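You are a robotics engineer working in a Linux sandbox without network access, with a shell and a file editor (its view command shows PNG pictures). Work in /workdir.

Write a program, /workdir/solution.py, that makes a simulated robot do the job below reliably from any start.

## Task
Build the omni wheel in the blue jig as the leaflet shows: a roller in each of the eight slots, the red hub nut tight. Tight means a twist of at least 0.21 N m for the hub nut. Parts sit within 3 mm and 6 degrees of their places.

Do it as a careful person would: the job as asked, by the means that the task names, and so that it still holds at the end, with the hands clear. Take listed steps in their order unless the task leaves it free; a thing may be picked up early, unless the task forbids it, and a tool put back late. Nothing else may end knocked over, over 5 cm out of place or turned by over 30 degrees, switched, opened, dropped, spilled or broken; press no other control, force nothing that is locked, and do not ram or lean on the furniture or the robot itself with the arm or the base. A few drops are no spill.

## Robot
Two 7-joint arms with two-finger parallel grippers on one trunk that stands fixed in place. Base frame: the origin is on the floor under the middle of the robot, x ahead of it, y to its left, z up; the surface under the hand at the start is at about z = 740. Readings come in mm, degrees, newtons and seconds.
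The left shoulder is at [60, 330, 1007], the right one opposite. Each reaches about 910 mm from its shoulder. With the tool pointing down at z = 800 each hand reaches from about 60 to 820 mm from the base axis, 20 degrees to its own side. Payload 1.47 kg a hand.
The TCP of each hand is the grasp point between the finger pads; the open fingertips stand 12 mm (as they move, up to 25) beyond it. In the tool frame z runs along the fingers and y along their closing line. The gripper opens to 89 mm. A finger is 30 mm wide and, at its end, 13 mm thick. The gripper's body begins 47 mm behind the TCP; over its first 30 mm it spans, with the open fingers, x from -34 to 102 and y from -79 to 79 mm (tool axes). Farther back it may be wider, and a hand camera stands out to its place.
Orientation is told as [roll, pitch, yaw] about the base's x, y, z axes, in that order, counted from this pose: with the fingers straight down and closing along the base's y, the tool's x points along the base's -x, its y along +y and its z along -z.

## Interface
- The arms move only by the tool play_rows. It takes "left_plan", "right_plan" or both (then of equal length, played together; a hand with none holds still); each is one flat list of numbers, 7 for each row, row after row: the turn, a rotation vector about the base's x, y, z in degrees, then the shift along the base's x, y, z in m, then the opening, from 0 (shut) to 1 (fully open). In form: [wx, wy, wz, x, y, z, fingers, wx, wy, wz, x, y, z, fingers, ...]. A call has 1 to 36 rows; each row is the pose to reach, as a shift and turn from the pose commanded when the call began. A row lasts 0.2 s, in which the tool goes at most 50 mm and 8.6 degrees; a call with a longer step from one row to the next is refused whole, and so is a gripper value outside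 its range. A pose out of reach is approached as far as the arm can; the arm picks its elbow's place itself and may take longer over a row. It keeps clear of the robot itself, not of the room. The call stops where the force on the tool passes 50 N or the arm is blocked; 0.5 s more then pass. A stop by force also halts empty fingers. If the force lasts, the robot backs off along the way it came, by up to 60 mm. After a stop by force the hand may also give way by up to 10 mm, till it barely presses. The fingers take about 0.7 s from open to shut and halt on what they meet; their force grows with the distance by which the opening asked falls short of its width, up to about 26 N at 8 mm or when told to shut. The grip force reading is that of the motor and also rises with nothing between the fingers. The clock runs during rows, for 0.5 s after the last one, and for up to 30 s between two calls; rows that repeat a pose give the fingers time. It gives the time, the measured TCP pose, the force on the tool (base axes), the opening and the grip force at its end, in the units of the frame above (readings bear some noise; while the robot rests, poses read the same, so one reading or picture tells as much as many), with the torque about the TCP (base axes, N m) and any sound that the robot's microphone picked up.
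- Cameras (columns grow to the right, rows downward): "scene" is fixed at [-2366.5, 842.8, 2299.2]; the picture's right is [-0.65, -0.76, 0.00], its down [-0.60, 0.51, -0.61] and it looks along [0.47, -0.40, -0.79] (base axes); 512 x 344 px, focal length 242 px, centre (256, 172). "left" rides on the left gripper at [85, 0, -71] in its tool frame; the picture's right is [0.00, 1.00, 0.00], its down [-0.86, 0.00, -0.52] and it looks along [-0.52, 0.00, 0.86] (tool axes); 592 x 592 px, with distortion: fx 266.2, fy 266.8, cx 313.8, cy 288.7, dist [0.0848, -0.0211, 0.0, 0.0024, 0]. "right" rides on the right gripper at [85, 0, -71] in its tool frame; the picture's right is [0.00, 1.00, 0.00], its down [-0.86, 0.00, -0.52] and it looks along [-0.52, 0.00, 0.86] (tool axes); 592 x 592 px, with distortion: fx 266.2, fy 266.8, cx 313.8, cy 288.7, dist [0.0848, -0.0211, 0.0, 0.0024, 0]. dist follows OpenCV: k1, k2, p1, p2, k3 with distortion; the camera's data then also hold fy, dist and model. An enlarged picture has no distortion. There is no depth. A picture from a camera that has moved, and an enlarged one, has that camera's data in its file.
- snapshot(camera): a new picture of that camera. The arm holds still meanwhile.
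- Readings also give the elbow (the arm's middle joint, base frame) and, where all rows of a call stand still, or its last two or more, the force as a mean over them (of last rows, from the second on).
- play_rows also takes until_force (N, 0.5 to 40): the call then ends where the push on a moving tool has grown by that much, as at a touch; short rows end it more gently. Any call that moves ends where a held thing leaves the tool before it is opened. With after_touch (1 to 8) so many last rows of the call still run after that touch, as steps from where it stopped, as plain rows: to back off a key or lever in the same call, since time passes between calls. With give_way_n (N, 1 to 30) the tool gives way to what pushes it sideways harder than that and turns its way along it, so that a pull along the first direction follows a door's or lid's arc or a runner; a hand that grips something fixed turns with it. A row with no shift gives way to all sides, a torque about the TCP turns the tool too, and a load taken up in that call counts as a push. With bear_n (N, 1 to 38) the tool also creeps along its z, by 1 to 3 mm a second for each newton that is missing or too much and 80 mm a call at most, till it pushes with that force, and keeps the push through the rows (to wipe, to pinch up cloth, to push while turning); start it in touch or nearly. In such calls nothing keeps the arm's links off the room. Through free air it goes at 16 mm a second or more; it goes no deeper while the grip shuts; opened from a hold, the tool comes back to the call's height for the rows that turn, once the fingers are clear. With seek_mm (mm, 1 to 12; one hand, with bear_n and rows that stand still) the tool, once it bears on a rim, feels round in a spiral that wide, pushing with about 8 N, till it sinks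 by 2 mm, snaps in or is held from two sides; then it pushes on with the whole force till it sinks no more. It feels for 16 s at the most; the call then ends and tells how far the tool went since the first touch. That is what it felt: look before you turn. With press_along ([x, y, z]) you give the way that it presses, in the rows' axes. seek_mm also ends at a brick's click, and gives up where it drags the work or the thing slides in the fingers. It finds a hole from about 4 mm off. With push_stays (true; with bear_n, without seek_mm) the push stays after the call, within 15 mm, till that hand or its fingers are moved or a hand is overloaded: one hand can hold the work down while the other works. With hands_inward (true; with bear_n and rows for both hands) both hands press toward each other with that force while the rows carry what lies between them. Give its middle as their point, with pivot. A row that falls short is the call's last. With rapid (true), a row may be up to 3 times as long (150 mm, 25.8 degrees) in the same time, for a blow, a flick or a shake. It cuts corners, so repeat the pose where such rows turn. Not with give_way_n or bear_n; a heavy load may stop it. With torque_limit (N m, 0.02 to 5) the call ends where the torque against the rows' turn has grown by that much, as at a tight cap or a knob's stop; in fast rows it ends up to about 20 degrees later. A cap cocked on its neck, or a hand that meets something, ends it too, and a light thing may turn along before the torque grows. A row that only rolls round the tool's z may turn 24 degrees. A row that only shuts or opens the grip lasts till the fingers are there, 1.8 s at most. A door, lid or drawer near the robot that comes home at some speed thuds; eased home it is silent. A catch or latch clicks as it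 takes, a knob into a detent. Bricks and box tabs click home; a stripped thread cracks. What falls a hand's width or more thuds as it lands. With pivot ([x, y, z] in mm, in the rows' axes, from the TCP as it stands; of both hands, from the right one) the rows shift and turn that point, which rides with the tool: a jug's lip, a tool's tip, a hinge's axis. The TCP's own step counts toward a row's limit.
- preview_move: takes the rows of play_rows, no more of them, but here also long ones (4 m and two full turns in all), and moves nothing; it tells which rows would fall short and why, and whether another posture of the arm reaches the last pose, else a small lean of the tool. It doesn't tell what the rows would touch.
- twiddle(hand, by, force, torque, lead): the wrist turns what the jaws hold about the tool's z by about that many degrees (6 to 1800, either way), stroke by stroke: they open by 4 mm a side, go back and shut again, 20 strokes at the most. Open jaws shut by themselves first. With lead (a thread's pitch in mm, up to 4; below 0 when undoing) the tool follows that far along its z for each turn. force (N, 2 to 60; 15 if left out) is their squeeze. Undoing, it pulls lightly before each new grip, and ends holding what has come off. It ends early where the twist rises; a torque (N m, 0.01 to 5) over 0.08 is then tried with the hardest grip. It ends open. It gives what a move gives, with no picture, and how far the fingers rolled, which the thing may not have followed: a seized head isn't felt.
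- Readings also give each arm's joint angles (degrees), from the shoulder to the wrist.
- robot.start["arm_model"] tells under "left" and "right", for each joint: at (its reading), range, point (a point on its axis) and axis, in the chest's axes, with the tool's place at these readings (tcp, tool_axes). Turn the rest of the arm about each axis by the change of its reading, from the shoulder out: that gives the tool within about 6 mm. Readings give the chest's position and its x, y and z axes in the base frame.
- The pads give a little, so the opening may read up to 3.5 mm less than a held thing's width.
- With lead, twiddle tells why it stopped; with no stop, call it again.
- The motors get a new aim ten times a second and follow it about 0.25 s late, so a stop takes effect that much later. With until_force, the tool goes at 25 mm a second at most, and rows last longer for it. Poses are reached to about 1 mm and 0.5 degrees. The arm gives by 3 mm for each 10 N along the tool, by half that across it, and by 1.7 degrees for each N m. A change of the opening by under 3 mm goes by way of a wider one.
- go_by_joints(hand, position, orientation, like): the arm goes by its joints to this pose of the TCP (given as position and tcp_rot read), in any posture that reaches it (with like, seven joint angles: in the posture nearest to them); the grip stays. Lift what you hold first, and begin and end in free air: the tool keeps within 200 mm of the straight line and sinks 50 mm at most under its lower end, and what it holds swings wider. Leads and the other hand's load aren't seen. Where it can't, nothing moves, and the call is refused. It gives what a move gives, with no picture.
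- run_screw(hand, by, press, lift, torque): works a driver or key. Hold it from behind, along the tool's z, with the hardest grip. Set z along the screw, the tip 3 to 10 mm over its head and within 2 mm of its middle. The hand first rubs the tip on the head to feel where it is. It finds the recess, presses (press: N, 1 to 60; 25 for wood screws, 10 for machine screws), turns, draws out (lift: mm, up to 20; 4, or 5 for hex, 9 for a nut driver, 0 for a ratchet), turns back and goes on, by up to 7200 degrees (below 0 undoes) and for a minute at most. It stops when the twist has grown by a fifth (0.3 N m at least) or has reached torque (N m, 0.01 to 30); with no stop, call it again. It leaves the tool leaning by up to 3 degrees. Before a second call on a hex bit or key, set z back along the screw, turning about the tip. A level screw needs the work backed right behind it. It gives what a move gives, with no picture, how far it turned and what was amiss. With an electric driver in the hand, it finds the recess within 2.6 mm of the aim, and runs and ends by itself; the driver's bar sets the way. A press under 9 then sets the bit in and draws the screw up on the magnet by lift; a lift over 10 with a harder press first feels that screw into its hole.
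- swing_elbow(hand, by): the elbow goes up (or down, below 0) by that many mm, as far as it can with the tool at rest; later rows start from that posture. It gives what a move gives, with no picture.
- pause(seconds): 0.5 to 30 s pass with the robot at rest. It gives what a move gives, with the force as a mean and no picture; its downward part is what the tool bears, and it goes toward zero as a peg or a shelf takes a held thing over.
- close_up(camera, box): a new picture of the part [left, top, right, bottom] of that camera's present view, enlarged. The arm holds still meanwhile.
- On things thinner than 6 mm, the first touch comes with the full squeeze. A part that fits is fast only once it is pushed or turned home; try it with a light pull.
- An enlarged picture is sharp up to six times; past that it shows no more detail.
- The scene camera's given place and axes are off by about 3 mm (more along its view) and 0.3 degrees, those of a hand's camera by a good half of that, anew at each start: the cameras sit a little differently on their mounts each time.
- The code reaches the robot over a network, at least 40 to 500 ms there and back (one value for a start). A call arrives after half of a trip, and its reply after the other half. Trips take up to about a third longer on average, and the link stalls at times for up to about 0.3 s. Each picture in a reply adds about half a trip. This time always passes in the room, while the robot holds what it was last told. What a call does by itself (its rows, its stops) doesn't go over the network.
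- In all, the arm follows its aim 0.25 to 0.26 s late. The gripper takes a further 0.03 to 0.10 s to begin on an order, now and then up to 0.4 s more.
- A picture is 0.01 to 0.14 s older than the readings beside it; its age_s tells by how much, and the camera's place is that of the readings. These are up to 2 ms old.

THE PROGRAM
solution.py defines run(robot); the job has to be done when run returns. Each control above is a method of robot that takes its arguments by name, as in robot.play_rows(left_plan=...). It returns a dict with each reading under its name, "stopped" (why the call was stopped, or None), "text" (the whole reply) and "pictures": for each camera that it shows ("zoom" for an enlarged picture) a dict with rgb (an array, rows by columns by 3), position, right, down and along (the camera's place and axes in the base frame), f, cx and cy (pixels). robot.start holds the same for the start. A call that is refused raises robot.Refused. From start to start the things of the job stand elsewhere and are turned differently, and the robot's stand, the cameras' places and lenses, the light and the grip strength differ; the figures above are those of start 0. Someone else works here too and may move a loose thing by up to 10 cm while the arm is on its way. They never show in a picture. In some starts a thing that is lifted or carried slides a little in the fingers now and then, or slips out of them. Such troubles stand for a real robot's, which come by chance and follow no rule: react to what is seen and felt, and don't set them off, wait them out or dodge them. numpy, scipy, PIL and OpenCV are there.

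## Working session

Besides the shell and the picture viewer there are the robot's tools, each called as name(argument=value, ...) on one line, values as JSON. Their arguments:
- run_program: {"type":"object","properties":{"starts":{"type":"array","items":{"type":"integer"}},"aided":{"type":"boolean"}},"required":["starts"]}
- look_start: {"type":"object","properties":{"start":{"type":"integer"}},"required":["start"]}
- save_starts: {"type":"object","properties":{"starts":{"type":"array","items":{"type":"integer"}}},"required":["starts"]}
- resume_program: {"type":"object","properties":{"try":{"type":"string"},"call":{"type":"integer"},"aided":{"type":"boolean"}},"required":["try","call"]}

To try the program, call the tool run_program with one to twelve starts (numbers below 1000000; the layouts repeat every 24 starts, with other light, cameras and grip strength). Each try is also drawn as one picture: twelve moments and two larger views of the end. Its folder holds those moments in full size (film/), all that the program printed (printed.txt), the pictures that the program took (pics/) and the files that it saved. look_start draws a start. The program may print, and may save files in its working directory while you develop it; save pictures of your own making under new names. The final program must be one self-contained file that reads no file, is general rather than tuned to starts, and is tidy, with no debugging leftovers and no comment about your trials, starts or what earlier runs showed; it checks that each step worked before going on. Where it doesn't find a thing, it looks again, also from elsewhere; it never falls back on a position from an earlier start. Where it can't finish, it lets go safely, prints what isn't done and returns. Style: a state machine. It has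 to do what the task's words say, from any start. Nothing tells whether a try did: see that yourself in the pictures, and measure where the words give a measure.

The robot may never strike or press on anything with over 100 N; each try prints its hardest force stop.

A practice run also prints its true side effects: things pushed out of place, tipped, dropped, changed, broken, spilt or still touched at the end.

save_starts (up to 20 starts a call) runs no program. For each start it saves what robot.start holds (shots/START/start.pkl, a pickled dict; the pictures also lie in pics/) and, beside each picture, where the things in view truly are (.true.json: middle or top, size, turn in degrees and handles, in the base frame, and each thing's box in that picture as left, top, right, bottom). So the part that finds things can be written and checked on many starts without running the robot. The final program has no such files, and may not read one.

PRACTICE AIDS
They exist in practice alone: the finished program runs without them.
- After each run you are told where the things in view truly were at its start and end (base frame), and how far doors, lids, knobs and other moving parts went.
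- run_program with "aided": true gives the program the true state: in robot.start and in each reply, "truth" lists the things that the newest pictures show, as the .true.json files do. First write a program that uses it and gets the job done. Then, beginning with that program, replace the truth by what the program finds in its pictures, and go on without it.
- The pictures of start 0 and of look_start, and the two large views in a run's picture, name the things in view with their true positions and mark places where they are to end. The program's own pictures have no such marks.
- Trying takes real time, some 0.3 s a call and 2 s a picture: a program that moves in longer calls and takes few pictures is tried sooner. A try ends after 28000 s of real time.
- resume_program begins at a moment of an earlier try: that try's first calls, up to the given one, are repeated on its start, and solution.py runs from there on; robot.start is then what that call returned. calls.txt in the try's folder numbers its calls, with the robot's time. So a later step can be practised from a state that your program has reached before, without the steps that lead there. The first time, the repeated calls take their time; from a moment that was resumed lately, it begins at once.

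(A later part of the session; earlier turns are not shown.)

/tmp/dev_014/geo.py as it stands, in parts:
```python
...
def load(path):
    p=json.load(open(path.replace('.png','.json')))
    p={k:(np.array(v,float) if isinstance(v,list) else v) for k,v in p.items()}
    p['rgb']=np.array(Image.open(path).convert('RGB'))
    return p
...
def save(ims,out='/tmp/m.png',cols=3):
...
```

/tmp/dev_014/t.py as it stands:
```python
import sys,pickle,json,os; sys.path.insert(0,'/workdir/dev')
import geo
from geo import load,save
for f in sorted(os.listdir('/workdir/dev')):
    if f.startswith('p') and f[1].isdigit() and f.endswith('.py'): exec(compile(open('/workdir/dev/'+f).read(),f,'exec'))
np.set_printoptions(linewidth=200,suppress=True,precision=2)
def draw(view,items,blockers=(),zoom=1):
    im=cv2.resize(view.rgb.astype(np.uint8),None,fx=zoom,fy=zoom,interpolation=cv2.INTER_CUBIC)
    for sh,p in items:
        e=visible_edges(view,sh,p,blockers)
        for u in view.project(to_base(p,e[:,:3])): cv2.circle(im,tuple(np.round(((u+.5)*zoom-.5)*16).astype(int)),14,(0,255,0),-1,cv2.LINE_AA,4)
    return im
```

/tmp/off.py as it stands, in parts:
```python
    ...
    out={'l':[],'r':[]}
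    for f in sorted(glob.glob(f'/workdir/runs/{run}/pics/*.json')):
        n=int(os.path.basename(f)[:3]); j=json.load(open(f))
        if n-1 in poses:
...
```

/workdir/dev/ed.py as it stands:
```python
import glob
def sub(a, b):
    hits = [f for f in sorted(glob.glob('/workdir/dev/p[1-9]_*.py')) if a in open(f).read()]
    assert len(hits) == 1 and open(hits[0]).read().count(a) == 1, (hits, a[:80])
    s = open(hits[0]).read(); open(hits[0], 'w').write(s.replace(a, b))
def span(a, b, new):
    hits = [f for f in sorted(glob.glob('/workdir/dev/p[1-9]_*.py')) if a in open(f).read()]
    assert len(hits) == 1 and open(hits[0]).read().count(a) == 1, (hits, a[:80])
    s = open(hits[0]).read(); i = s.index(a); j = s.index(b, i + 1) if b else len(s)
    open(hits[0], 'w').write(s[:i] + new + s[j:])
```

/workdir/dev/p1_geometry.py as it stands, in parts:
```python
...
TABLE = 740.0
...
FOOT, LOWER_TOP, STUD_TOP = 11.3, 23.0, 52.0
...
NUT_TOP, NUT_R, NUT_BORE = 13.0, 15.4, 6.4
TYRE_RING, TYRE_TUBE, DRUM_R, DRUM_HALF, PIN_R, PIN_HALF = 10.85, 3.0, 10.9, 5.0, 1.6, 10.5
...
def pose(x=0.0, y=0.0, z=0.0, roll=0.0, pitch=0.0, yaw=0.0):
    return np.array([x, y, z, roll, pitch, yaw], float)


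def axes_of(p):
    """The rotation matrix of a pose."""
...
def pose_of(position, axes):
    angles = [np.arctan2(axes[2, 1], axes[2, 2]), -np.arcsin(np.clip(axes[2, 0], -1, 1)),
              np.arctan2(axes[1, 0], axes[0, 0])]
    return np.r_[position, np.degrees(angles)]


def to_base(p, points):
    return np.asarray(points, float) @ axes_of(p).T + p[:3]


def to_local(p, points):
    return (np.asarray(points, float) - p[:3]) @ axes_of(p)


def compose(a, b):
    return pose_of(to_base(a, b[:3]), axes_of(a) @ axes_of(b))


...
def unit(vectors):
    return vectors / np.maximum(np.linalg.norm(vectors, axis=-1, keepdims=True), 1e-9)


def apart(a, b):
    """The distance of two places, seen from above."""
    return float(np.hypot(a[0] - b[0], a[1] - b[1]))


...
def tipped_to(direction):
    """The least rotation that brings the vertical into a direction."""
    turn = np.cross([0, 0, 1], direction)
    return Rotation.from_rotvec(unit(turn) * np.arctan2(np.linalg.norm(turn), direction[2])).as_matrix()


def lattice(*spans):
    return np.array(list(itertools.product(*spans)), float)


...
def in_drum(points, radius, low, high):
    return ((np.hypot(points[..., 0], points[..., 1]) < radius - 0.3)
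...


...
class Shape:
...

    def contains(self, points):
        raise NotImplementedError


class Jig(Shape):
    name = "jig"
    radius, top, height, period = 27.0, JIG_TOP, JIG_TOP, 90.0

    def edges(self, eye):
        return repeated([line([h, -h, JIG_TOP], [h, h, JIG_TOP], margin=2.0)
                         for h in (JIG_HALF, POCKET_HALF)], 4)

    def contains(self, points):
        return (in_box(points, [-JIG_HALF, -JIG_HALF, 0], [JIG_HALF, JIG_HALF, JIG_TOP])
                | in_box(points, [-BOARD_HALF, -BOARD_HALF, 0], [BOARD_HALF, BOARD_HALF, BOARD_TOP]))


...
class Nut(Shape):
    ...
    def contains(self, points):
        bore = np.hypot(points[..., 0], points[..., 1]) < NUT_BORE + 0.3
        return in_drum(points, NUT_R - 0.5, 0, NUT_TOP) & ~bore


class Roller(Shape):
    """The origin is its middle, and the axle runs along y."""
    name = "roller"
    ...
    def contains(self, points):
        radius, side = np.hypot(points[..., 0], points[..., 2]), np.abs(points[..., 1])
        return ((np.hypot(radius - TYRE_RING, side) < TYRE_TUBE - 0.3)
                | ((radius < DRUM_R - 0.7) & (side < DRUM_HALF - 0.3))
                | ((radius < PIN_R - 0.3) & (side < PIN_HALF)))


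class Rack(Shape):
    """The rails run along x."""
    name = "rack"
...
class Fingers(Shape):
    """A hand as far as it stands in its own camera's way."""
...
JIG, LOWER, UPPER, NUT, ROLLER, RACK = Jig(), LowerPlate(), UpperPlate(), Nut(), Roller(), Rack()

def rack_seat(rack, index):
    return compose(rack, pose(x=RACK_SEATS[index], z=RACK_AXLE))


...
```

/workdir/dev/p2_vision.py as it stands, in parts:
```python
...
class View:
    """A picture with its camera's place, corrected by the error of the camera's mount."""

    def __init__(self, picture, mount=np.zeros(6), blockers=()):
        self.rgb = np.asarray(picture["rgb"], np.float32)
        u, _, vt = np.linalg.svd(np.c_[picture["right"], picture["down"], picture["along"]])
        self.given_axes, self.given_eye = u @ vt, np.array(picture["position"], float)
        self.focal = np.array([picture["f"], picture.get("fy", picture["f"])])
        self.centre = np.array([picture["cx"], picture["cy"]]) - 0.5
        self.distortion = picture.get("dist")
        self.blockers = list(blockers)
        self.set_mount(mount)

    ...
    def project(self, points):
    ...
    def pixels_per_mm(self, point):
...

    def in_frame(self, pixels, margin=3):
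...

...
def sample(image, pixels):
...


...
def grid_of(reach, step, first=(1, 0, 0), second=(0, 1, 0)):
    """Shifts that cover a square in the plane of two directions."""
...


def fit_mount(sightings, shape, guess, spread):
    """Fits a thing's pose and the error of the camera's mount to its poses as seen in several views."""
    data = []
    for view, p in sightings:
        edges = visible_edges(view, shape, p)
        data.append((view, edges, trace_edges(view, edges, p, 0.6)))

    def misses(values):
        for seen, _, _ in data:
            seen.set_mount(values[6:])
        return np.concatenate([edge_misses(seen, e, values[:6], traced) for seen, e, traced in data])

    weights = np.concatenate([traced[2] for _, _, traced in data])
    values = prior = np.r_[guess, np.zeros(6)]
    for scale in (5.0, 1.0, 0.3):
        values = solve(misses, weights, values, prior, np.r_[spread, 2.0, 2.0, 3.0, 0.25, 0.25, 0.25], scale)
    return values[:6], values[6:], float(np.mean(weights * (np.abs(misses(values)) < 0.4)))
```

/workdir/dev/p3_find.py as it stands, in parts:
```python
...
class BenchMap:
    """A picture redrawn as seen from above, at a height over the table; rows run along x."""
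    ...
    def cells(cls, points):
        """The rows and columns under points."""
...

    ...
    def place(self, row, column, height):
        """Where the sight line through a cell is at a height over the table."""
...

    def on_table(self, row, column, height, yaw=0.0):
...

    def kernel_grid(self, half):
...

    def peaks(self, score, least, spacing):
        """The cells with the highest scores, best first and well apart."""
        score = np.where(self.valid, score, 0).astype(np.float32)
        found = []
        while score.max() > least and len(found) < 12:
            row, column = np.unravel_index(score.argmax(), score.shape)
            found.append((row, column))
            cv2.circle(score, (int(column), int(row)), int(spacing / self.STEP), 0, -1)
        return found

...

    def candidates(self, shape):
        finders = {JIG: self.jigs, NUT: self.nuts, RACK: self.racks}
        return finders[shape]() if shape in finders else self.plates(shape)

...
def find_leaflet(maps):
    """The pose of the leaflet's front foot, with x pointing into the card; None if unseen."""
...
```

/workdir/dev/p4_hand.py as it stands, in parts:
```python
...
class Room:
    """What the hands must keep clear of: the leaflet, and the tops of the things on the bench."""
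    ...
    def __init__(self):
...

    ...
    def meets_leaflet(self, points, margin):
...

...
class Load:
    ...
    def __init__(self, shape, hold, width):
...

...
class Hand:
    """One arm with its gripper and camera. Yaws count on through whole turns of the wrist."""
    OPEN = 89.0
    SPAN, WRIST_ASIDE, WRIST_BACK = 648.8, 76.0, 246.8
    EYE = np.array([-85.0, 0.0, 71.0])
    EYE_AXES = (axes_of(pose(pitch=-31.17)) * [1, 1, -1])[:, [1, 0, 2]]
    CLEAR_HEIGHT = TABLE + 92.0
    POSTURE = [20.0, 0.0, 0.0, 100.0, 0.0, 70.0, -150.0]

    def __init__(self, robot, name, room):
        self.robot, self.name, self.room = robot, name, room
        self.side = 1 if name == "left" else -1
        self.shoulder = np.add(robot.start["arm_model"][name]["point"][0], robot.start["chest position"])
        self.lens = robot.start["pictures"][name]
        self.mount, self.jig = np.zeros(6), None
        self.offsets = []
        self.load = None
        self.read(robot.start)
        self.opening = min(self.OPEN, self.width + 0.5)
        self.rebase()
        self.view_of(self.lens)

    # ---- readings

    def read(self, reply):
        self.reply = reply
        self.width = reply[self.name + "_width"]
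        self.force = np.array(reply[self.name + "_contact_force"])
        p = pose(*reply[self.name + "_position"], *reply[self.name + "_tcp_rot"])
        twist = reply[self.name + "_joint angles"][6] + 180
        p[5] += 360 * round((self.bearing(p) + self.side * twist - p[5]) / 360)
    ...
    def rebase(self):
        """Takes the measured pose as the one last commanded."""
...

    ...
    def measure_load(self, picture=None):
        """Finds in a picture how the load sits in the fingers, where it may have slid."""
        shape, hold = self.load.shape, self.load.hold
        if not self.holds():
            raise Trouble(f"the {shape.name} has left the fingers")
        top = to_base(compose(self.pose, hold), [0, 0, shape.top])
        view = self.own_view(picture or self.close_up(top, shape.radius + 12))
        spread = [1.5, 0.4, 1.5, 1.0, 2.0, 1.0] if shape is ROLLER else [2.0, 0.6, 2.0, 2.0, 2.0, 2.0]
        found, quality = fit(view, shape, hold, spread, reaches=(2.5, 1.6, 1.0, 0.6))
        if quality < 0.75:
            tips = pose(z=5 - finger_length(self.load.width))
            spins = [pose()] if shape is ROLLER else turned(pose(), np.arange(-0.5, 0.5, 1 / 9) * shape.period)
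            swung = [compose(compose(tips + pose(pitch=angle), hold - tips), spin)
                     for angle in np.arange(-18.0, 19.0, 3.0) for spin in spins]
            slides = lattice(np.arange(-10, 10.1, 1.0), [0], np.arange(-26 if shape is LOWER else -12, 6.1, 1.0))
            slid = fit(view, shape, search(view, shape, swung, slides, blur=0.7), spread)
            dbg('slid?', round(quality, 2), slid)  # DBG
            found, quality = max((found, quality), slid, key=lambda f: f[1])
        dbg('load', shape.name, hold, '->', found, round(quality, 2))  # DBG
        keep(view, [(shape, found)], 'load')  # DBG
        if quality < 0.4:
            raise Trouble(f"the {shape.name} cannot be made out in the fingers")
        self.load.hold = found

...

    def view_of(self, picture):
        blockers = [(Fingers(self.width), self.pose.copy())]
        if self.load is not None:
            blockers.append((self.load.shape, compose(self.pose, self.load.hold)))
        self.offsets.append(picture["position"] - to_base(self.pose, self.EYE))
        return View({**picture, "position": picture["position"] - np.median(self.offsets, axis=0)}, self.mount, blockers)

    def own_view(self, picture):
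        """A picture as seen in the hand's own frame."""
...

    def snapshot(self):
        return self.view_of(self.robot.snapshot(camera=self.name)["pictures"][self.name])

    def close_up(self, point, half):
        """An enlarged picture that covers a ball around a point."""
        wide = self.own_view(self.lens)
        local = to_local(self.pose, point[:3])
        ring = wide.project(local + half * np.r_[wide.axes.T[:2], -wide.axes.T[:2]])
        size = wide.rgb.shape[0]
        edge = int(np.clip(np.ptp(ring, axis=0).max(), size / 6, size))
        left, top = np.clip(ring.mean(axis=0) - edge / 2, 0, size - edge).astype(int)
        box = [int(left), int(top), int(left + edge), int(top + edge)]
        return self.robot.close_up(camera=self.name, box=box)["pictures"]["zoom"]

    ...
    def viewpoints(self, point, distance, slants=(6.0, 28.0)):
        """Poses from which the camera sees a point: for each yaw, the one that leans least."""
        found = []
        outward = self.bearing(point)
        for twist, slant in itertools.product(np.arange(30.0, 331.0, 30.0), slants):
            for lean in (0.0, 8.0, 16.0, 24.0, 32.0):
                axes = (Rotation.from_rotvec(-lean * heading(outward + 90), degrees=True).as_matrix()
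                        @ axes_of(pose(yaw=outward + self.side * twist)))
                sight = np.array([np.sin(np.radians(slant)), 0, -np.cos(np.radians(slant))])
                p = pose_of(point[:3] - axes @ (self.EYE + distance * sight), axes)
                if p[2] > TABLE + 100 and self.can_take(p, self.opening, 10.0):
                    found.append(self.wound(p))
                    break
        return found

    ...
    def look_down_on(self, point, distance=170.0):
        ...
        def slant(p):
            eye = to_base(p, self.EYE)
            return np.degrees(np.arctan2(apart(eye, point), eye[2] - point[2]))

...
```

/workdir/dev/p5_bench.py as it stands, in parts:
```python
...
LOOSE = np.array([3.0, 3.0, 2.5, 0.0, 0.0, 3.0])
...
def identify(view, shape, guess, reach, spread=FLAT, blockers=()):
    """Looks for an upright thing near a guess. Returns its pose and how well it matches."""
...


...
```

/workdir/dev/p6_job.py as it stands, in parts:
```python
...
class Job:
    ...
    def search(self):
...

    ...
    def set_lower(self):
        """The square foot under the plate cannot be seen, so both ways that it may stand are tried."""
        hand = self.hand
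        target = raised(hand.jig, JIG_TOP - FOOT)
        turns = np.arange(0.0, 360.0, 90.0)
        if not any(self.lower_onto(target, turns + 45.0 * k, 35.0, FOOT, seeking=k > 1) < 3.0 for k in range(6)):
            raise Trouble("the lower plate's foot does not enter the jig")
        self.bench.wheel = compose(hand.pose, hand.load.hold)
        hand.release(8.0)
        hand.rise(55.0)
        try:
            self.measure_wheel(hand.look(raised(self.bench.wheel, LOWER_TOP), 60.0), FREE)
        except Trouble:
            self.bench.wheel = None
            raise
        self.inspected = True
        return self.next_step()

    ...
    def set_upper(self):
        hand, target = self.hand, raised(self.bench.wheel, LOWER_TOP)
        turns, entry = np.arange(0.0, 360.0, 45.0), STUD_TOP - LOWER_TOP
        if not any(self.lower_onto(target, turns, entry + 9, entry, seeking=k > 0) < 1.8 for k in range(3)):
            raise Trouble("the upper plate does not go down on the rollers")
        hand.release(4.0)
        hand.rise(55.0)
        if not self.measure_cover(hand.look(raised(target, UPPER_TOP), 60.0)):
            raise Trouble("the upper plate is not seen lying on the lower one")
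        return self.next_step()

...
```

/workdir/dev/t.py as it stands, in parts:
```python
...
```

```bash
cd /workdir && ls runs/017_start21/pics | grep json | tr '\n' ' '; grep -nE "snapshot|close_up" runs/017_start21/calls.txt | awk '{printf "%s ", $1}' | sed 's/[0-9]*://g'
```

```text
000_left.json 000_right.json 000_scene.json 003_left.json 004_right.json 005_zoom.json 007_zoom.json 008_zoom.json 009_zoom.json 010_zoom.json 011_zoom.json 013_zoom.json 014_zoom.json 020_zoom.json 022_zoom.json 026_zoom.json 028_zoom.json 034_zoom.json 036_zoom.json 039_zoom.json 041_zoom.json 047_zoom.json 054_zoom.json 059_zoom.json 064_zoom.json 071_zoom.json 079_zoom.json 086_zoom.json 105_left.json 106_right.json 107_zoom.json 108_zoom.json 109_zoom.json 110_zoom.json 111_zoom.json 112_zoom.json 113_zoom.json 114_zoom.json 119_zoom.json 126_zoom.json 130_zoom.json 135_zoom.json 143_zoom.json 145_zoom.json 152_zoom.json 156_zoom.json 161_zoom.json 164_zoom.json 170_zoom.json 176_zoom.json 178_zoom.json 184_zoom.json 190_zoom.json 192_zoom.json 198_zoom.json 203_zoom.json 208_zoom.json 210_zoom.json 217_zoom.json 222_zoom.json 224_zoom.json 231_zoom.json 236_zoom.json 238_zoom.json 245_zoom.json 250_zoom.json 252_zoom.json 258_zoom.json 264_zoom.json 266_zoom.json 268_zoom.json 281_left.json 282_right.json 283_zoom.json 284_zoom.json 289_zoom.json 291_zoom.json 297_zoom.json 303_zoom.json 307_zoom.json 312_zoom.json 320_zoom.json 326_zoom.json 330_zoom.json 335_zoom.json 340_zoom.json 344_zoom.json 347_zoom.json 3 4 5 6 7 8 9 10 11 12 16 18 20 22 26 28 30 32 36 42 46 50 55 61 67 82 83 84 85 86 87 88 89 90 91 95 101 105 109 116 118 124 128 133 135 141 146 148 154 159 161 167 171 176 178 184 189 191 197 202 204 210 215 217 223 228 230 232 244 245 246 247 251 253 259 265 268 273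 280 286 290 294 298 301 304 
```

```bash
cd /workdir && python - <<'E'
s=open('/tmp/off.py').read()
s=s.replace("""    for f in sorted(glob.glob(f'/workdir/runs/{run}/pics/*.json')):
        n=int(os.path.basename(f)[:3]); j=json.load(open(f))""","""    looks=[int(c[0]) for c in calls if c[-1] in('snapshot','close_up')]
    for n,f in zip(looks,sorted(glob.glob(f'/workdir/runs/{run}/pics/*.json'))[3:]):
        j=json.load(open(f))""")
open('/tmp/off.py','w').write(s)
E
python /tmp/off.py
```

```text
017_start21 ['left [ 680.12 -100.78 739.99 ', 'right [ 681.12 -100.75 740.01 ']
    l 6 p base [-0.84 -0.34  0.12] tool [-0.18 -0.09 -1.25] res 0.172
    l 6 r base [-0.09 -0.18 -0.07] tool [-0.01  0.05  0.07] res 0.018
    r 51 p base [ 0.36 -0.88  1.04] tool [-0.56 -0.03 -0.75] res 0.164
    r 51 r base [-0.1  -0.16  0.04] tool [-0.01  0.03 -0.06] res 0.029
016_start4 ['right [680.65 -0.27 740.04 -0.', 'left [681.87 -0.6 740.05 -0. ']
    l 18 p base [ 0.5  -0.25  0.08] tool [-0.87 -0.02 -1.43] res 0.157
    l 18 r base [-0.04 -0.06  0.16] tool [ 0.    0.03 -0.13] res 0.027
    r 30 p base [0.54 0.55 0.76] tool [-0.1   0.02 -0.37] res 0.197
    r 30 r base [-0.04 -0.07  0.21] tool [ 0.    0.03 -0.19] res 0.031
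017_start2 ['left [680.12 -0.42 740.04 0. ', 'right [679.93 -0.44 740.03 -0.']
    l 10 p base [ 0.62 -0.17  1.01] tool [-0.09  0.09 -1.88] res 0.17
    l 10 r base [-0.05  0.01  0.14] tool [-0.02  0.04 -0.1 ] res 0.028
    r 32 p base [0.45 0.66 1.14] tool [-0.08  0.03 -0.67] res 0.162
    r 32 r base [-0.03  0.    0.04] tool [0.   0.02 0.  ] res 0.03
017_start23 ['left [ 680.69 -100.19 740.02 ', 'right [ 680.56 -100.2 740.03 ']
    l 7 p base [ 0.8  -0.35 -0.99] tool [-0.02  0.1   0.03] res 0.232
    l 7 r base [-0.   -0.05  0.05] tool [-0.01  0.03 -0.05] res 0.04
    r 40 p base [0.44 0.82 0.59] tool [-0.06  0.04 -0.01] res 0.156
    r 40 r base [ 0.   -0.05 -0.05] tool [-0.    0.04  0.06] res 0.032
017_start3 ['left [ 679.86 -150.05 740. ', 'right [ 679.8 -150.15 739.99 ']
    l 9 p base [ 0.74  0.07 -0.96] tool [-0.04  0.01  0.15] res 0.186
    l 9 r base [ 0.04 -0.01  0.01] tool [ 0.01  0.02 -0.01] res 0.024
    r 41 p base [0.04 0.73 0.54] tool [-0.08 -0.05 -0.14] res 0.186
    r 41 r base [0.03 0.02 0.05] tool [ 0.01  0.03 -0.05] res 0.03
017_start16 ['left [680.5 0.14 740. 0. ', 'right [679.7 -0.15 739.99 0.']
    l 13 p base [ 0.15  0.73 -1.39] tool [ 0.04 -0.01  0.53] res 0.138
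    l 13 r base [ 0.   -0.03  0.15] tool [-0.01  0.04 -0.17] res 0.03
    r 33 p base [-0.8   0.38  0.81] tool [-0.07 -0.03 -0.22] res 0.17
    r 33 r base [ 0.02 -0.01 -0.03] tool [0.   0.02 0.  ] res 0.032
016_start6 ['left [680.66 -49.19 740. 0. ', 'right [680.09 -49.96 740.01 0.']
    l 5 p base [ 0.61 -0.62 -0.61] tool [-0.2   0.02 -0.46] res 0.109
    l 5 r base [ 0.02 -0.03 -0.07] tool [0.01 0.04 0.06] res 0.018
    r 39 p base [0.77 0.59 0.34] tool [-0.13  0.    0.33] res 0.169
    r 39 r base [ 0.04  0.   -0.  ] tool [-0.    0.03 -0.  ] res 0.029
016_start19 ['right [680.16 149.72 740. 0.', 'left [680.68 149.53 740. 0. ']
    l 30 p base [-0.74 -0.55 -0.56] tool [-0.02 -0.04 -0.56] res 0.175
    l 30 r base [ 0.02  0.03 -0.02] tool [-0.    0.03 -0.02] res 0.028
    r 23 p base [ 0.5  -0.88  1.07] tool [ 0.01 -0.02 -0.36] res 0.16
    r 23 r base [ 0.02  0.03 -0.01] tool [-0.    0.03 -0.03] res 0.03
```

```bash
cd /workdir && sed -n 1,30p dev/geo.py | head -40; cat > /tmp/cal.py <<'E'
import sys; sys.path.insert(0,'/workdir/dev')
exec(open('/workdir/dev/t.py').read())
import re,glob
from multiprocessing import Pool
def one(run):
    L=open(f'/workdir/runs/{run}/log.txt').read().split('\n')
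    poses={};cal=[];st=None;res=[]
    for l in L:
        m=re.match(r'\s+#(\d+) \S+ (\w) \[([^\]]*)\] err \[([^\]]*)\]',l)
        if m: poses[int(m[1])]=(m[2],np.array(m[3].split(),float)+np.array(m[4].split(),float))
        if l.startswith('STATE'):
            if st and st[0]=='CALIBRATE': cal[-1]+=[st[1],int(l.split()[2])]
            st=(l.split()[1],int(l.split()[2]))
        if l.startswith('calibrate'): cal.append([l.split()[1],np.array(re.search(r'\[([^\]]*)\]',l)[1].split(),float)])
    calls=[l.split() for l in open(f'/workdir/runs/{run}/calls.txt')]
    looks=[int(c[0]) for c in calls if c[-1] in('snapshot','close_up')]
    files=dict(zip(looks,sorted(glob.glob(f'/workdir/runs/{run}/pics/*.png'))[3:]))
    for name,old,a,b in cal:
        truth=np.array([680,round(old[1]/50)*50])
        S=[]
        for n in range(a+1,b+1):
            if n in files:
                p=poses[n-1][1]; pic=load(files[n])
                v=View({**pic,**dict(zip(("right","down","along"),(axes_of(p)@Hand.EYE_AXES).T),position=to_base(p,Hand.EYE))},np.zeros(6),[(Fingers(89),p)])
                f,q=identify(v,JIG,old,9.0,LOOSE); S.append((v,f))
        f,m,q=fit_mount(S,JIG,old,[5,5,0.05,0,0,3])
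        res.append((run,name,old[:2]-truth,f[:2]-truth,m,q))
    return res
with Pool(4) as P: R=sum(P.map(one,[os.path.basename(d) for d in sorted(glob.glob('/workdir/runs/01[67]_start*'))]),[])
for r in R: print(*r)
for k in (2,3): print(np.mean([r[k] for r in R],0),np.std([r[k] for r in R],0))
E
python /tmp/cal.py
```

```text
import json, numpy as np, cv2
from PIL import Image
def load(path):
    p=json.load(open(path.replace('.png','.json')))
    p={k:(np.array(v,float) if isinstance(v,list) else v) for k,v in p.items()}
    p['rgb']=np.array(Image.open(path).convert('RGB'))
    return p
def project(pic,P):
    d=np.asarray(P,float)-pic['position']
    z=d@pic['along']; x=d@pic['right']/z; y=d@pic['down']/z
    if pic.get('dist') is not None:
        k1,k2,p1,p2,k3=pic['dist']; r2=x*x+y*y; g=1+r2*(k1+r2*(k2+r2*k3))
        x,y=x*g+2*p1*x*y+p2*(r2+2*x*x), y*g+p1*(r2+2*y*y)+2*p2*x*y
    return np.stack([pic['cx']+pic['f']*x, pic['cy']+pic.get('fy',pic['f'])*y],-1)
def ray(pic,uv):
    u,v=uv
    x=(u-pic['cx'])/pic['f']; y=(v-pic['cy'])/pic.get('fy',pic['f'])
    if pic.get('dist') is not None:
        x,y=cv2.undistortPoints(np.array([[[x,y]]],float),np.eye(3),pic['dist'])[0,0]
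    d=pic['along']+x*pic['right']+y*pic['down']
    return d/np.linalg.norm(d)
def onz(pic,uv,z):
    d=ray(pic,uv); return pic['position']+d*(z-pic['position'][2])/d[2]
def plane(pic,c,ex,ey,half,res,grid=5):
    n=int(2*half*res); t=(np.arange(n)+.5)/res-half
    P=np.array(c,float)+t[None,:,None]*np.array(ex,float)+t[:,None,None]*np.array(ey,float)
    uv=project(pic,P).astype(np.float32)
    im=cv2.remap(pic['rgb'],uv[...,0],uv[...,1],cv2.INTER_CUBIC)
    if grid:
        o=im.copy()
016_start19 right [ 0.16 -0.28] [ 0.02 -0.35] [-0.64  0.74 -2.76 -0.02  0.04 -0.08] 1.0
016_start19 left [ 0.68 -0.47] [ 0.15 -0.47] [ 0.08 -0.81 -4.92 -0.13 -0.09 -0.  ] 1.0
016_start2 left [ 0.09 -0.37] [-0.03 -0.19] [ 0.13 -0.86  1.37 -0.09  0.07 -0.02] 1.0
016_start2 right [-0.08 -0.43] [ 0.05 -0.27] [-0.45 -1.98  2.99 -0.51  0.   -0.17] 0.9868420958518982
016_start4 right [ 0.65 -0.27] [-0.14 -0.21] [-0.53  0.28 -3.09 -0.03 -0.03  0.24] 0.9950658082962036
016_start4 left [ 1.87 -0.6 ] [-0.01 -0.26] [-1.89  0.96  2.84 -0.27  0.   -0.11] 1.0
016_start5 left [ 0.53 -0.19] [ 0.02 -0.44] [-0.04 -0.56  3.02 -0.19 -0.03  0.05] 0.96875
016_start5 right [ 0.41 -0.54] [ 0.14 -0.29] [-1.23 -0.69  1.1  -0.23 -0.11  0.  ] 1.0
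016_start6 left [0.66 0.81] [-0.1  -0.09] [ 0.56 -0.7  -1.85 -0.18 -0.04  0.1 ] 1.0
016_start6 right [0.09 0.04] [-0.02 -0.3 ] [ 1.23  0.25 -1.3   0.05 -0.08 -0.02] 1.0
017_start16 left [0.5  0.14] [-0.03 -0.27] [ 0.32 -1.74 -3.81 -0.2   0.08 -0.12] 0.9654605388641357
017_start16 right [-0.3  -0.15] [-0.12 -0.21] [-0.4  -1.92 -1.27 -0.22 -0.04  0.15] 0.9638158082962036
017_start2 left [ 0.12 -0.42] [-0.06 -0.35] [ 0.15 -1.86  1.89 -0.32  0.06 -0.04] 1.0
017_start2 right [-0.07 -0.44] [ 0.1  -0.24] [-0.17 -1.96  2.83 -0.57 -0.12 -0.09] 0.9917762875556946
017_start21 left [ 0.12 -0.78] [-0.12 -0.39] [ 0.35 -2.07 -3.56 -0.33  0.04  0.03] 0.9720394611358643
017_start21 right [ 1.12 -0.75] [-0.04 -0.29] [-2.25  1.5  -0.7  -0.06 -0.09 -0.21] 0.9868420958518982
017_start23 left [ 0.69 -0.19] [-0.16 -0.23] [-0.55 -0.75  1.5  -0.13 -0.03 -0.03] 0.9917762875556946
017_start23 right [ 0.56 -0.2 ] [-0.02 -0.24] [-1.55 -1.14  0.77 -0.05  0.13 -0.38] 0.9753289222717285
017_start3 left [-0.14 -0.05] [-0.18 -0.29] [-0.83 -1.88  3.52  0.03 -0.06  0.25] 1.0
017_start3 right [-0.2  -0.15] [-0.18 -0.24] [ 0.41 -0.56 -2.03 -0.06  0.04 -0.02] 0.9835526347160339
017_start6 left [0.37 0.  ] [ 0.01 -0.21] [ 0.58 -0.82 -1.57 -0.21 -0.05  0.02] 1.0
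017_start6 right [ 0.08 -0.03] [ 0.06 -0.35] [ 0.79 -0.5  -0.92 -0.11  0.11 -0.29] 1.0
[ 0.36 -0.24] [0.48 0.33]
[-0.03 -0.28] [0.1  0.08]
```

```bash
cd /workdir && python - <<'E'
import sys; sys.path.insert(0,'dev')
from ed import *
sub('''    EYE = np.array([-85.0, 0.0, 71.0])
    EYE_AXES = (axes_of(pose(pitch=-31.17)) * [1, 1, -1])[:, [1, 0, 2]]
''','')
span('''        self.mount, self.jig = np.zeros(6), None
        self.offsets''','''    # ---- readings''','''        self.mount, self.jig, self.load = np.zeros(6), None, None
        self.read(robot.start)
        self.rebase()
        self.opening = min(self.OPEN, self.width + 0.5)
        self.eye = to_local(self.pose, self.lens["position"])
        self.eye_axes = axes_of(self.pose).T @ np.transpose([self.lens[key] for key in CAMERA_AXES])

''')
span('''    def view_of(self, picture):''','''    def close_up(self, point, half):''','''    def view_from(self, p, picture):
        """A picture as seen with the hand in a pose; the arm's readings place it better than its own data."""
        axes = axes_of(p) @ self.eye_axes
        return View(picture, to_base(p, self.eye), axes, self.mount, [(Fingers(self.width), p)])

    def view_of(self, picture):
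        view = self.view_from(self.pose.copy(), picture)
        if self.load is not None:
            view.blockers.append((self.load.shape, compose(self.pose, self.load.hold)))
        return view

    def snapshot(self):
        self.read(self.robot.snapshot(camera=self.name))
        return self.view_of(self.reply["pictures"][self.name])

''')
sub('''        wide = self.own_view(self.lens)''','''        wide = self.view_from(pose(), self.lens)''')
sub('''view = self.own_view(picture or self.close_up(top, shape.radius + 12))''','''view = self.view_from(pose(), picture or self.close_up(top, shape.radius + 12))''')
sub('''        return self.robot.close_up(camera=self.name, box=box)["pictures"]["zoom"]''','''        self.read(self.robot.close_up(camera=self.name, box=box))
        return self.reply["pictures"]["zoom"]''')
sub('axes @ (self.EYE + distance * sight)','axes @ (self.eye + distance * sight)')
sub('eye = to_base(p, self.EYE)','eye = to_base(p, self.eye)')
span('''    def __init__(self, picture, mount=np.zeros(6), blockers=()):''','''        self.focal =''','''    def __init__(self, picture, eye, axes, mount, blockers):
        self.rgb = np.asarray(picture["rgb"], np.float32)
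        u, _, vt = np.linalg.svd(axes)
        self.given_axes, self.given_eye = u @ vt, eye
''')
sub('''np.transpose([self.lens[key] for key in CAMERA_AXES])''','''np.c_[self.lens["right"], self.lens["down"], self.lens["along"]]''')
sub('''35.0, FOOT, seeking=k > 1) < 3.0 for k in range(6)):''','''35.0, FOOT, seeking=k > 5) < 3.0 for k in range(8)):''')
sub('''entry + 9, entry, seeking=k > 0) < 1.8 for k in range(3)):''','''entry + 9, entry, seeking=k > 1) < 1.8 for k in range(4)):''')
E
cat >> dev/t.py <<'E'
def V(pic,mount=np.zeros(6),blockers=()):
    return View(pic,np.array(pic['position'],float),np.c_[pic['right'],pic['down'],pic['along']],mount,blockers)
E
python - <<'E'
import pickle
d=pickle.load(open('/workdir/runs/015_start0/drop1.pkl','rb'))
print(d[0].keys())
for t in d[0]['truth']: print(t)
E
```

```text
dict_keys(['stopped', 'text', 'taken', 'truth', 'pictures'])
{'name': 'lower spoke plate', 'centre': [680.0, 50.0, 789.0], 'size': [99.0, 99.0, 52.0], 'yaw': 0.0, 'tilt': 0, 'foot_top_z': [763.0, 815.0]}
{'name': 'upper spoke plate', 'centre': [581.0, 156.0, 748.0], 'size': [99.0, 99.0, 16.0], 'yaw': 59.0, 'tilt': 0, 'foot_top_z': [740.0, 756.0]}
{'name': 'wheel roller', 'centre': [650.0, -75.0, 750.0], 'size': [21.0, 28.0, 28.0], 'yaw': -107.0, 'tilt': 62, 'foot_top_z': [730.0, 769.0]}
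{'name': 'wheel roller', 'centre': [544.0, -167.0, 761.0], 'size': [21.0, 28.0, 28.0], 'yaw': 7.0, 'tilt': 11, 'foot_top_z': [745.0, 777.0]}
{'name': 'wheel roller', 'centre': [549.0, -211.0, 761.0], 'size': [21.0, 28.0, 28.0], 'yaw': 7.0, 'tilt': 11, 'foot_top_z': [745.0, 777.0]}
{'name': 'wheel roller', 'centre': [555.0, -254.0, 761.0], 'size': [21.0, 28.0, 28.0], 'yaw': 7.0, 'tilt': 11, 'foot_top_z': [745.0, 777.0]}
{'name': 'wheel roller', 'centre': [182.0, 337.0, 10.0], 'size': [21.0, 28.0, 28.0], 'yaw': -13.0, 'tilt': 118, 'foot_top_z': [-10.0, 29.0]}
{'name': 'wheel roller', 'centre': [676.0, -169.0, 761.0], 'size': [21.0, 28.0, 28.0], 'yaw': 13.0, 'tilt': 11, 'foot_top_z': [745.0, 777.0]}
{'name': 'wheel roller', 'centre': [686.0, -212.0, 761.0], 'size': [21.0, 28.0, 28.0], 'yaw': 13.0, 'tilt': 11, 'foot_top_z': [745.0, 777.0]}
{'name': 'wheel roller', 'centre': [696.0, -255.0, 761.0], 'size': [21.0, 28.0, 28.0], 'yaw': 13.0, 'tilt': 11, 'foot_top_z': [745.0, 777.0]}
{'name': 'hub nut', 'centre': [717.0, 331.0, 746.0], 'size': [32.0, 32.0, 13.0], 'yaw': -79.0, 'tilt': 0, 'foot_top_z': [740.0, 753.0]}
{'name': 'roller rack', 'centre': [547.0, -189.0, 751.0], 'size': [184.0, 52.0, 23.0], 'yaw': -83.0, 'tilt': 0, 'foot_top_z': [740.0, 763.0]}
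{'name': 'roller rack', 'centre': [681.0, -191.0, 751.0], 'size': [184.0, 52.0, 23.0], 'yaw': -77.0, 'tilt': 0, 'foot_top_z': [740.0, 763.0]}
{'name': 'leaflet', 'centre': [968.0, -79.0, 873.0], 'size': [420.0, 193.0, 265.0], 'yaw': -70.0, 'tilt': 0, 'foot_top_z': [740.0, 1005.0]}
```

```bash
cd /workdir && python - <<'E'
import sys; sys.path.insert(0,'dev')
from ed import *
sub('''        self.read(self.robot.snapshot(camera=self.name))
        return self.view_of(self.reply["pictures"][self.name])
''','''        return self.view_of(self.robot.snapshot(camera=self.name)["pictures"][self.name])
''')
sub('''        self.read(self.robot.close_up(camera=self.name, box=box))
        return self.reply["pictures"]["zoom"]''','''        return self.robot.close_up(camera=self.name, box=box)["pictures"]["zoom"]''')
E
cat > /tmp/a.py <<'E'
exec(open('/workdir/dev/t.py').read())
ims=[]
for s in (0,3):
    d=pickle.load(open(f'/workdir/runs/015_start{s}/drop7.pkl','rb'))
    pic=d[0]['pictures']['right']
    v=V(pic,d[3],[(Fingers(d[2]),d[1])])
    m=BenchMap(v,10.0)
    ims.append(cv2.resize(pic['rgb'][150:592,50:592],None,fx=1.5,fy=1.5,interpolation=cv2.INTER_CUBIC))
    print([(t['centre'],t['tilt']) for t in d[0]['truth'] if t['name']=='wheel roller'])
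save(ims)
E
python /tmp/a.py
```

```text
[([648.0, -91.0, 754.0], 18), ([646.0, 32.0, 796.0], 97), ([543.0, -198.0, 772.0], 70), ([569.0, -101.0, 750.0], 108), ([664.0, -84.0, 753.0], 141), ([745.0, -173.0, 750.0], 95), ([750.0, 27.0, 750.0], 56)]
[([656.0, -246.0, 750.0], 123), ([610.0, -199.0, 750.0], 84), ([604.0, -227.0, 750.0], 123), ([703.0, -254.0, 750.0], 109), ([680.0, -371.0, 750.0], 83), ([650.0, -466.0, 754.0], 54), ([877.0, -317.0, 750.0], 83)]
```

View /tmp/m.png

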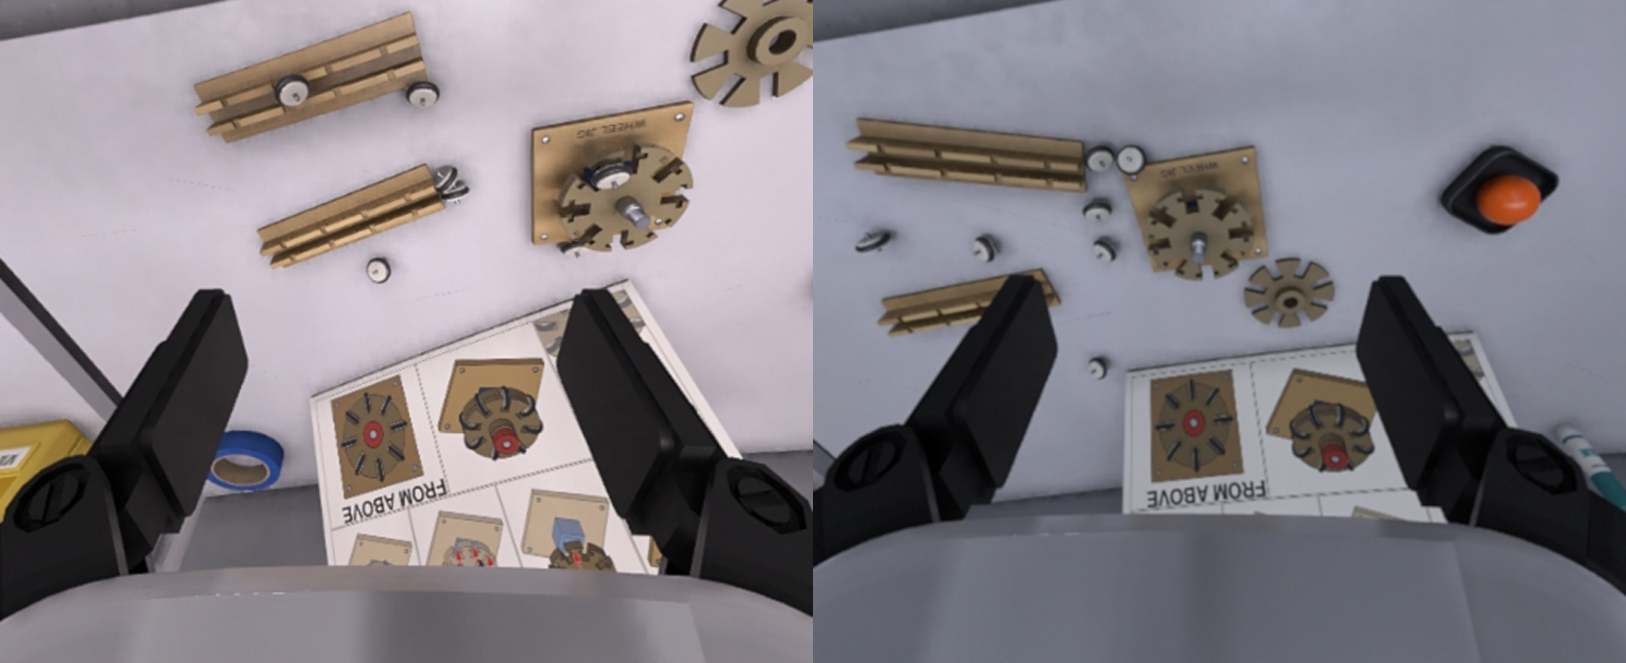

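```bash
cd /workdir && python - <<'E'
import sys; sys.path.insert(0,'dev')
from ed import *
sub('''def lattice(*spans):''','''def directions(most, step):
    """Directions that lie about a step apart, up to an angle from the vertical."""
    return [axes_of(pose(pitch=tilt, yaw=yaw))[:, 2] for tilt in np.arange(0.0, most + 1, step)
            for yaw in np.linspace(0, 360, 1 + int(360 * np.sin(np.radians(tilt)) / step), endpoint=False)]


def lattice(*spans):''')
sub('''    def contains(self, points):
        raise NotImplementedError
''','''    def contains(self, points):
        raise NotImplementedError

    def attitudes(self):
        """The ways in which it may lie after a fall, as rotation matrices."""
        return [tipped_to(up) @ axes_of(pose(yaw=yaw))
                for up in directions(45.0, 9.0) for yaw in np.arange(0.0, self.period, 5.0)]

    @functools.cached_property
    def body(self):
        across = np.linspace(-self.radius, self.radius, 20)
        points = lattice(across, across, np.arange(-14.0, self.height, 2.0) + 1)
        return points[self.contains(points)]
''')
sub('''        return in_drum(points, NUT_R - 0.5, 0, NUT_TOP) & ~bore
''','''        return in_drum(points, NUT_R - 0.5, 0, NUT_TOP) & ~bore

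    def attitudes(self):
        return [tipped_to(up) for up in directions(96.0, 12.0)]
''')
sub('''                | ((radius < PIN_R - 0.3) & (side < PIN_HALF)))
''','''                | ((radius < PIN_R - 0.3) & (side < PIN_HALF)))

    def attitudes(self):
        return [axes_of(roller_along(np.zeros(3), axle)) for axle in directions(90.0, 10.0)]
''')
sub('''def rack_seat(rack, index):''','''def roller_along(middle, axle):
    """The pose of a roller whose axle runs in a direction; its roll is the axle's slope."""
    x, y, z = axle if axle[2] >= 0 else -axle
    return pose(*middle[:3], roll=np.degrees(np.arctan2(z, np.hypot(x, y))), yaw=np.degrees(np.arctan2(-x, y)))


def rack_seat(rack, index):''')
sub('''def fit_mount(''','''def edge_field(view, points, step):
    """The edges seen on a grid of points, as vectors whose angle is twice that of the edge's normal."""
    pixels = view.project(points)
    smooth = cv2.GaussianBlur(view.rgb, (0, 0), max(0.5, 0.5 * step * view.pixels_per_mm(points.mean(axis=(0, 1)))))
    ga, gb = np.gradient(cv2.GaussianBlur(np.log(sample(smooth, pixels) + 25), (0, 0), 0.8), axis=(0, 1))
    field = np.dstack([(ga * ga - gb * gb).sum(2), 2 * (ga * gb).sum(2)]) * view.in_frame(pixels)[..., None]
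    size = np.sqrt(np.linalg.norm(field, axis=2, keepdims=True)) + 1e-6
    return np.float32(field / size / (size + 0.05))


def edge_template(eye, shape, p, centre, across, step):
    """The edges of a thing, drawn like an edge field on a plane through a centre."""
    edges = shape.edges(to_local(p, eye))
    rays = unit(to_local(p, eye) - edges[:, :3])
    edges = edges[~shape.contains(edges[:, None, :3] + np.arange(1.0, 45, 1.5)[:, None] * rays[:, None]).any(axis=1)]
    rays = to_base(p, [edges[:, :3], edges[:, :3] + edges[:, 3:]]) - eye
    spots, ahead = rays @ across.T * ((centre - eye) @ (centre - eye) / (rays @ (centre - eye)))[..., None] / step
    a, b = unit(ahead - spots).T
    half = int(1.3 * shape.radius / step)
    template = np.zeros((2 * half + 1, 2 * half + 1, 2), np.float32)
    np.add.at(template, tuple(np.clip(np.rint(spots).astype(int) + half, 0, 2 * half).T), np.c_[b * b - a * a, -2 * a * b])
    return template / len(edges)


def locate(view, shape, place, reach):
    """Looks near a sight line for a part that may lie in any way. Yields poses, the likeliest first."""
    step = 0.3 + shape.radius / 40
    sight = unit(place[:3] - view.eye)
    across = tipped_to(-sight)[:, :2].T
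    near, far = (TABLE + np.array([85.0, 4.0]) - view.eye[2]) / sight[2]
    count = 2 + int(np.log(far / near) * shape.radius / step / 1.3)
    centres = view.eye + np.geomspace(near, far, count)[:, None] * sight
    shifts = grid_of(reach + 1.3 * shape.radius, step, *across)
    shifts = shifts.reshape(2 * [int(np.sqrt(len(shifts)))] + [3])
    fields = [edge_field(view, centre + shifts, step) for centre in centres]
    middle, found = np.array([0, 0, 0.75 * shape.top]), []
    for axes in shape.attitudes():
        p = pose_of(centres[-2] - axes @ middle, axes)
        template = edge_template(view.eye, shape, p, centres[-2], across, step)
        scores = np.array([cv2.matchTemplate(field, template, cv2.TM_CCORR) for field in fields])
        depth, row, column = np.unravel_index(scores.argmax(), scores.shape)
        spot = centres[depth] + shifts[row + len(template) // 2, column + len(template) // 2]
        axes = Rotation.from_rotvec(np.cross(sight, unit(spot - view.eye))).as_matrix() @ axes
        found.append((scores.max(), pose_of(spot - axes @ middle, axes)))
    return [p for _, p in sorted(found, key=lambda f: -f[0])]


def fit_mount(''')
sub('''    def candidates(self, shape):''','''    def rollers(self):
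        """Small dark patches without colour, as of a tyre."""
        dark = ((self.light < 0.5) & (np.abs(self.warm) < 0.3)).astype(np.uint8)
        dark -= cv2.morphologyEx(dark, cv2.MORPH_OPEN, np.ones((8, 8)))
        disc = np.hypot(*self.kernel_grid(16)) < 16
        score = cv2.filter2D(np.float32(dark * self.valid), -1, disc / disc.sum())
        return [self.on_table(*cell, 12.0) for cell in self.peaks(score, 0.05, 22)]

    def candidates(self, shape):''')
sub('''while score.max() > least and len(found) < 12:''','''while score.max() > least and len(found) < 30:''')
E
cat > /tmp/a.py <<'E'
exec(open('/workdir/dev/t.py').read())
ims=[]
for s in (0,3):
  for k in (1,3,7):
    d=pickle.load(open(f'/workdir/runs/015_start{s}/drop{k}.pkl','rb'))
    pic=d[0]['pictures']['right']
    v=V(pic,d[3],[(Fingers(d[2]),d[1])])
    m=BenchMap(v,10.0)
    room=Room(); room.leaflet=find_leaflet([BenchMap(v,1.0)])
    m.valid&=~room.meets_leaflet(m.points,5)&(m.points[...,0]>486)&(m.points[...,0]<920)&(m.points[...,1]>-585)
    C=m.rollers()
    T=[np.array(t['centre']) for t in d[0]['truth'] if t['name']=='wheel roller' and t['centre'][2]>700]
    def off(c,t):
        q=v.eye+(t-v.eye)*(752-v.eye[2])/(t[2]-v.eye[2]); return apart(c,q)
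    print(s,k,len(C),[(round(min(off(c,t) for c in C)),int(np.argmin([off(c,t) for c in C]))) for t in T])
    if k==7:
        im=np.clip(m.rgb*(0.4+0.6*m.valid[...,None]),0,255).astype(np.uint8)
        for c in C: cv2.circle(im,tuple(int(i) for i in BenchMap.cells(c)[::-1]),9,(255,0,0),1)
        ims.append(cv2.resize(im[:,50:550],None,fx=1.6,fy=1.6))
save(ims)
E
python /tmp/a.py
```

```text
0 1 30 [(103, 28), (6, 25), (4, 24), (3, 22), (4, 28), (4, 29), (4, 26)]
0 3 30 [(6, 21), (10, 20), (4, 25), (3, 24), (10, 21), (4, 27), (4, 26)]
0 7 30 [(8, 19), (10, 18), (1, 23), (3, 22), (10, 19), (1, 26), (11, 24)]
3 1 30 [(4, 10), (4, 17), (2, 12), (3, 11), (75, 25), (30, 25), (9, 16)]
3 3 30 [(6, 10), (1, 13), (4, 8), (3, 11), (2, 9), (97, 16), (52, 16), (9, 16)]
3 7 30 [(6, 13), (2, 17), (4, 9), (2, 11), (5, 10), (9, 15), (5, 12)]
```

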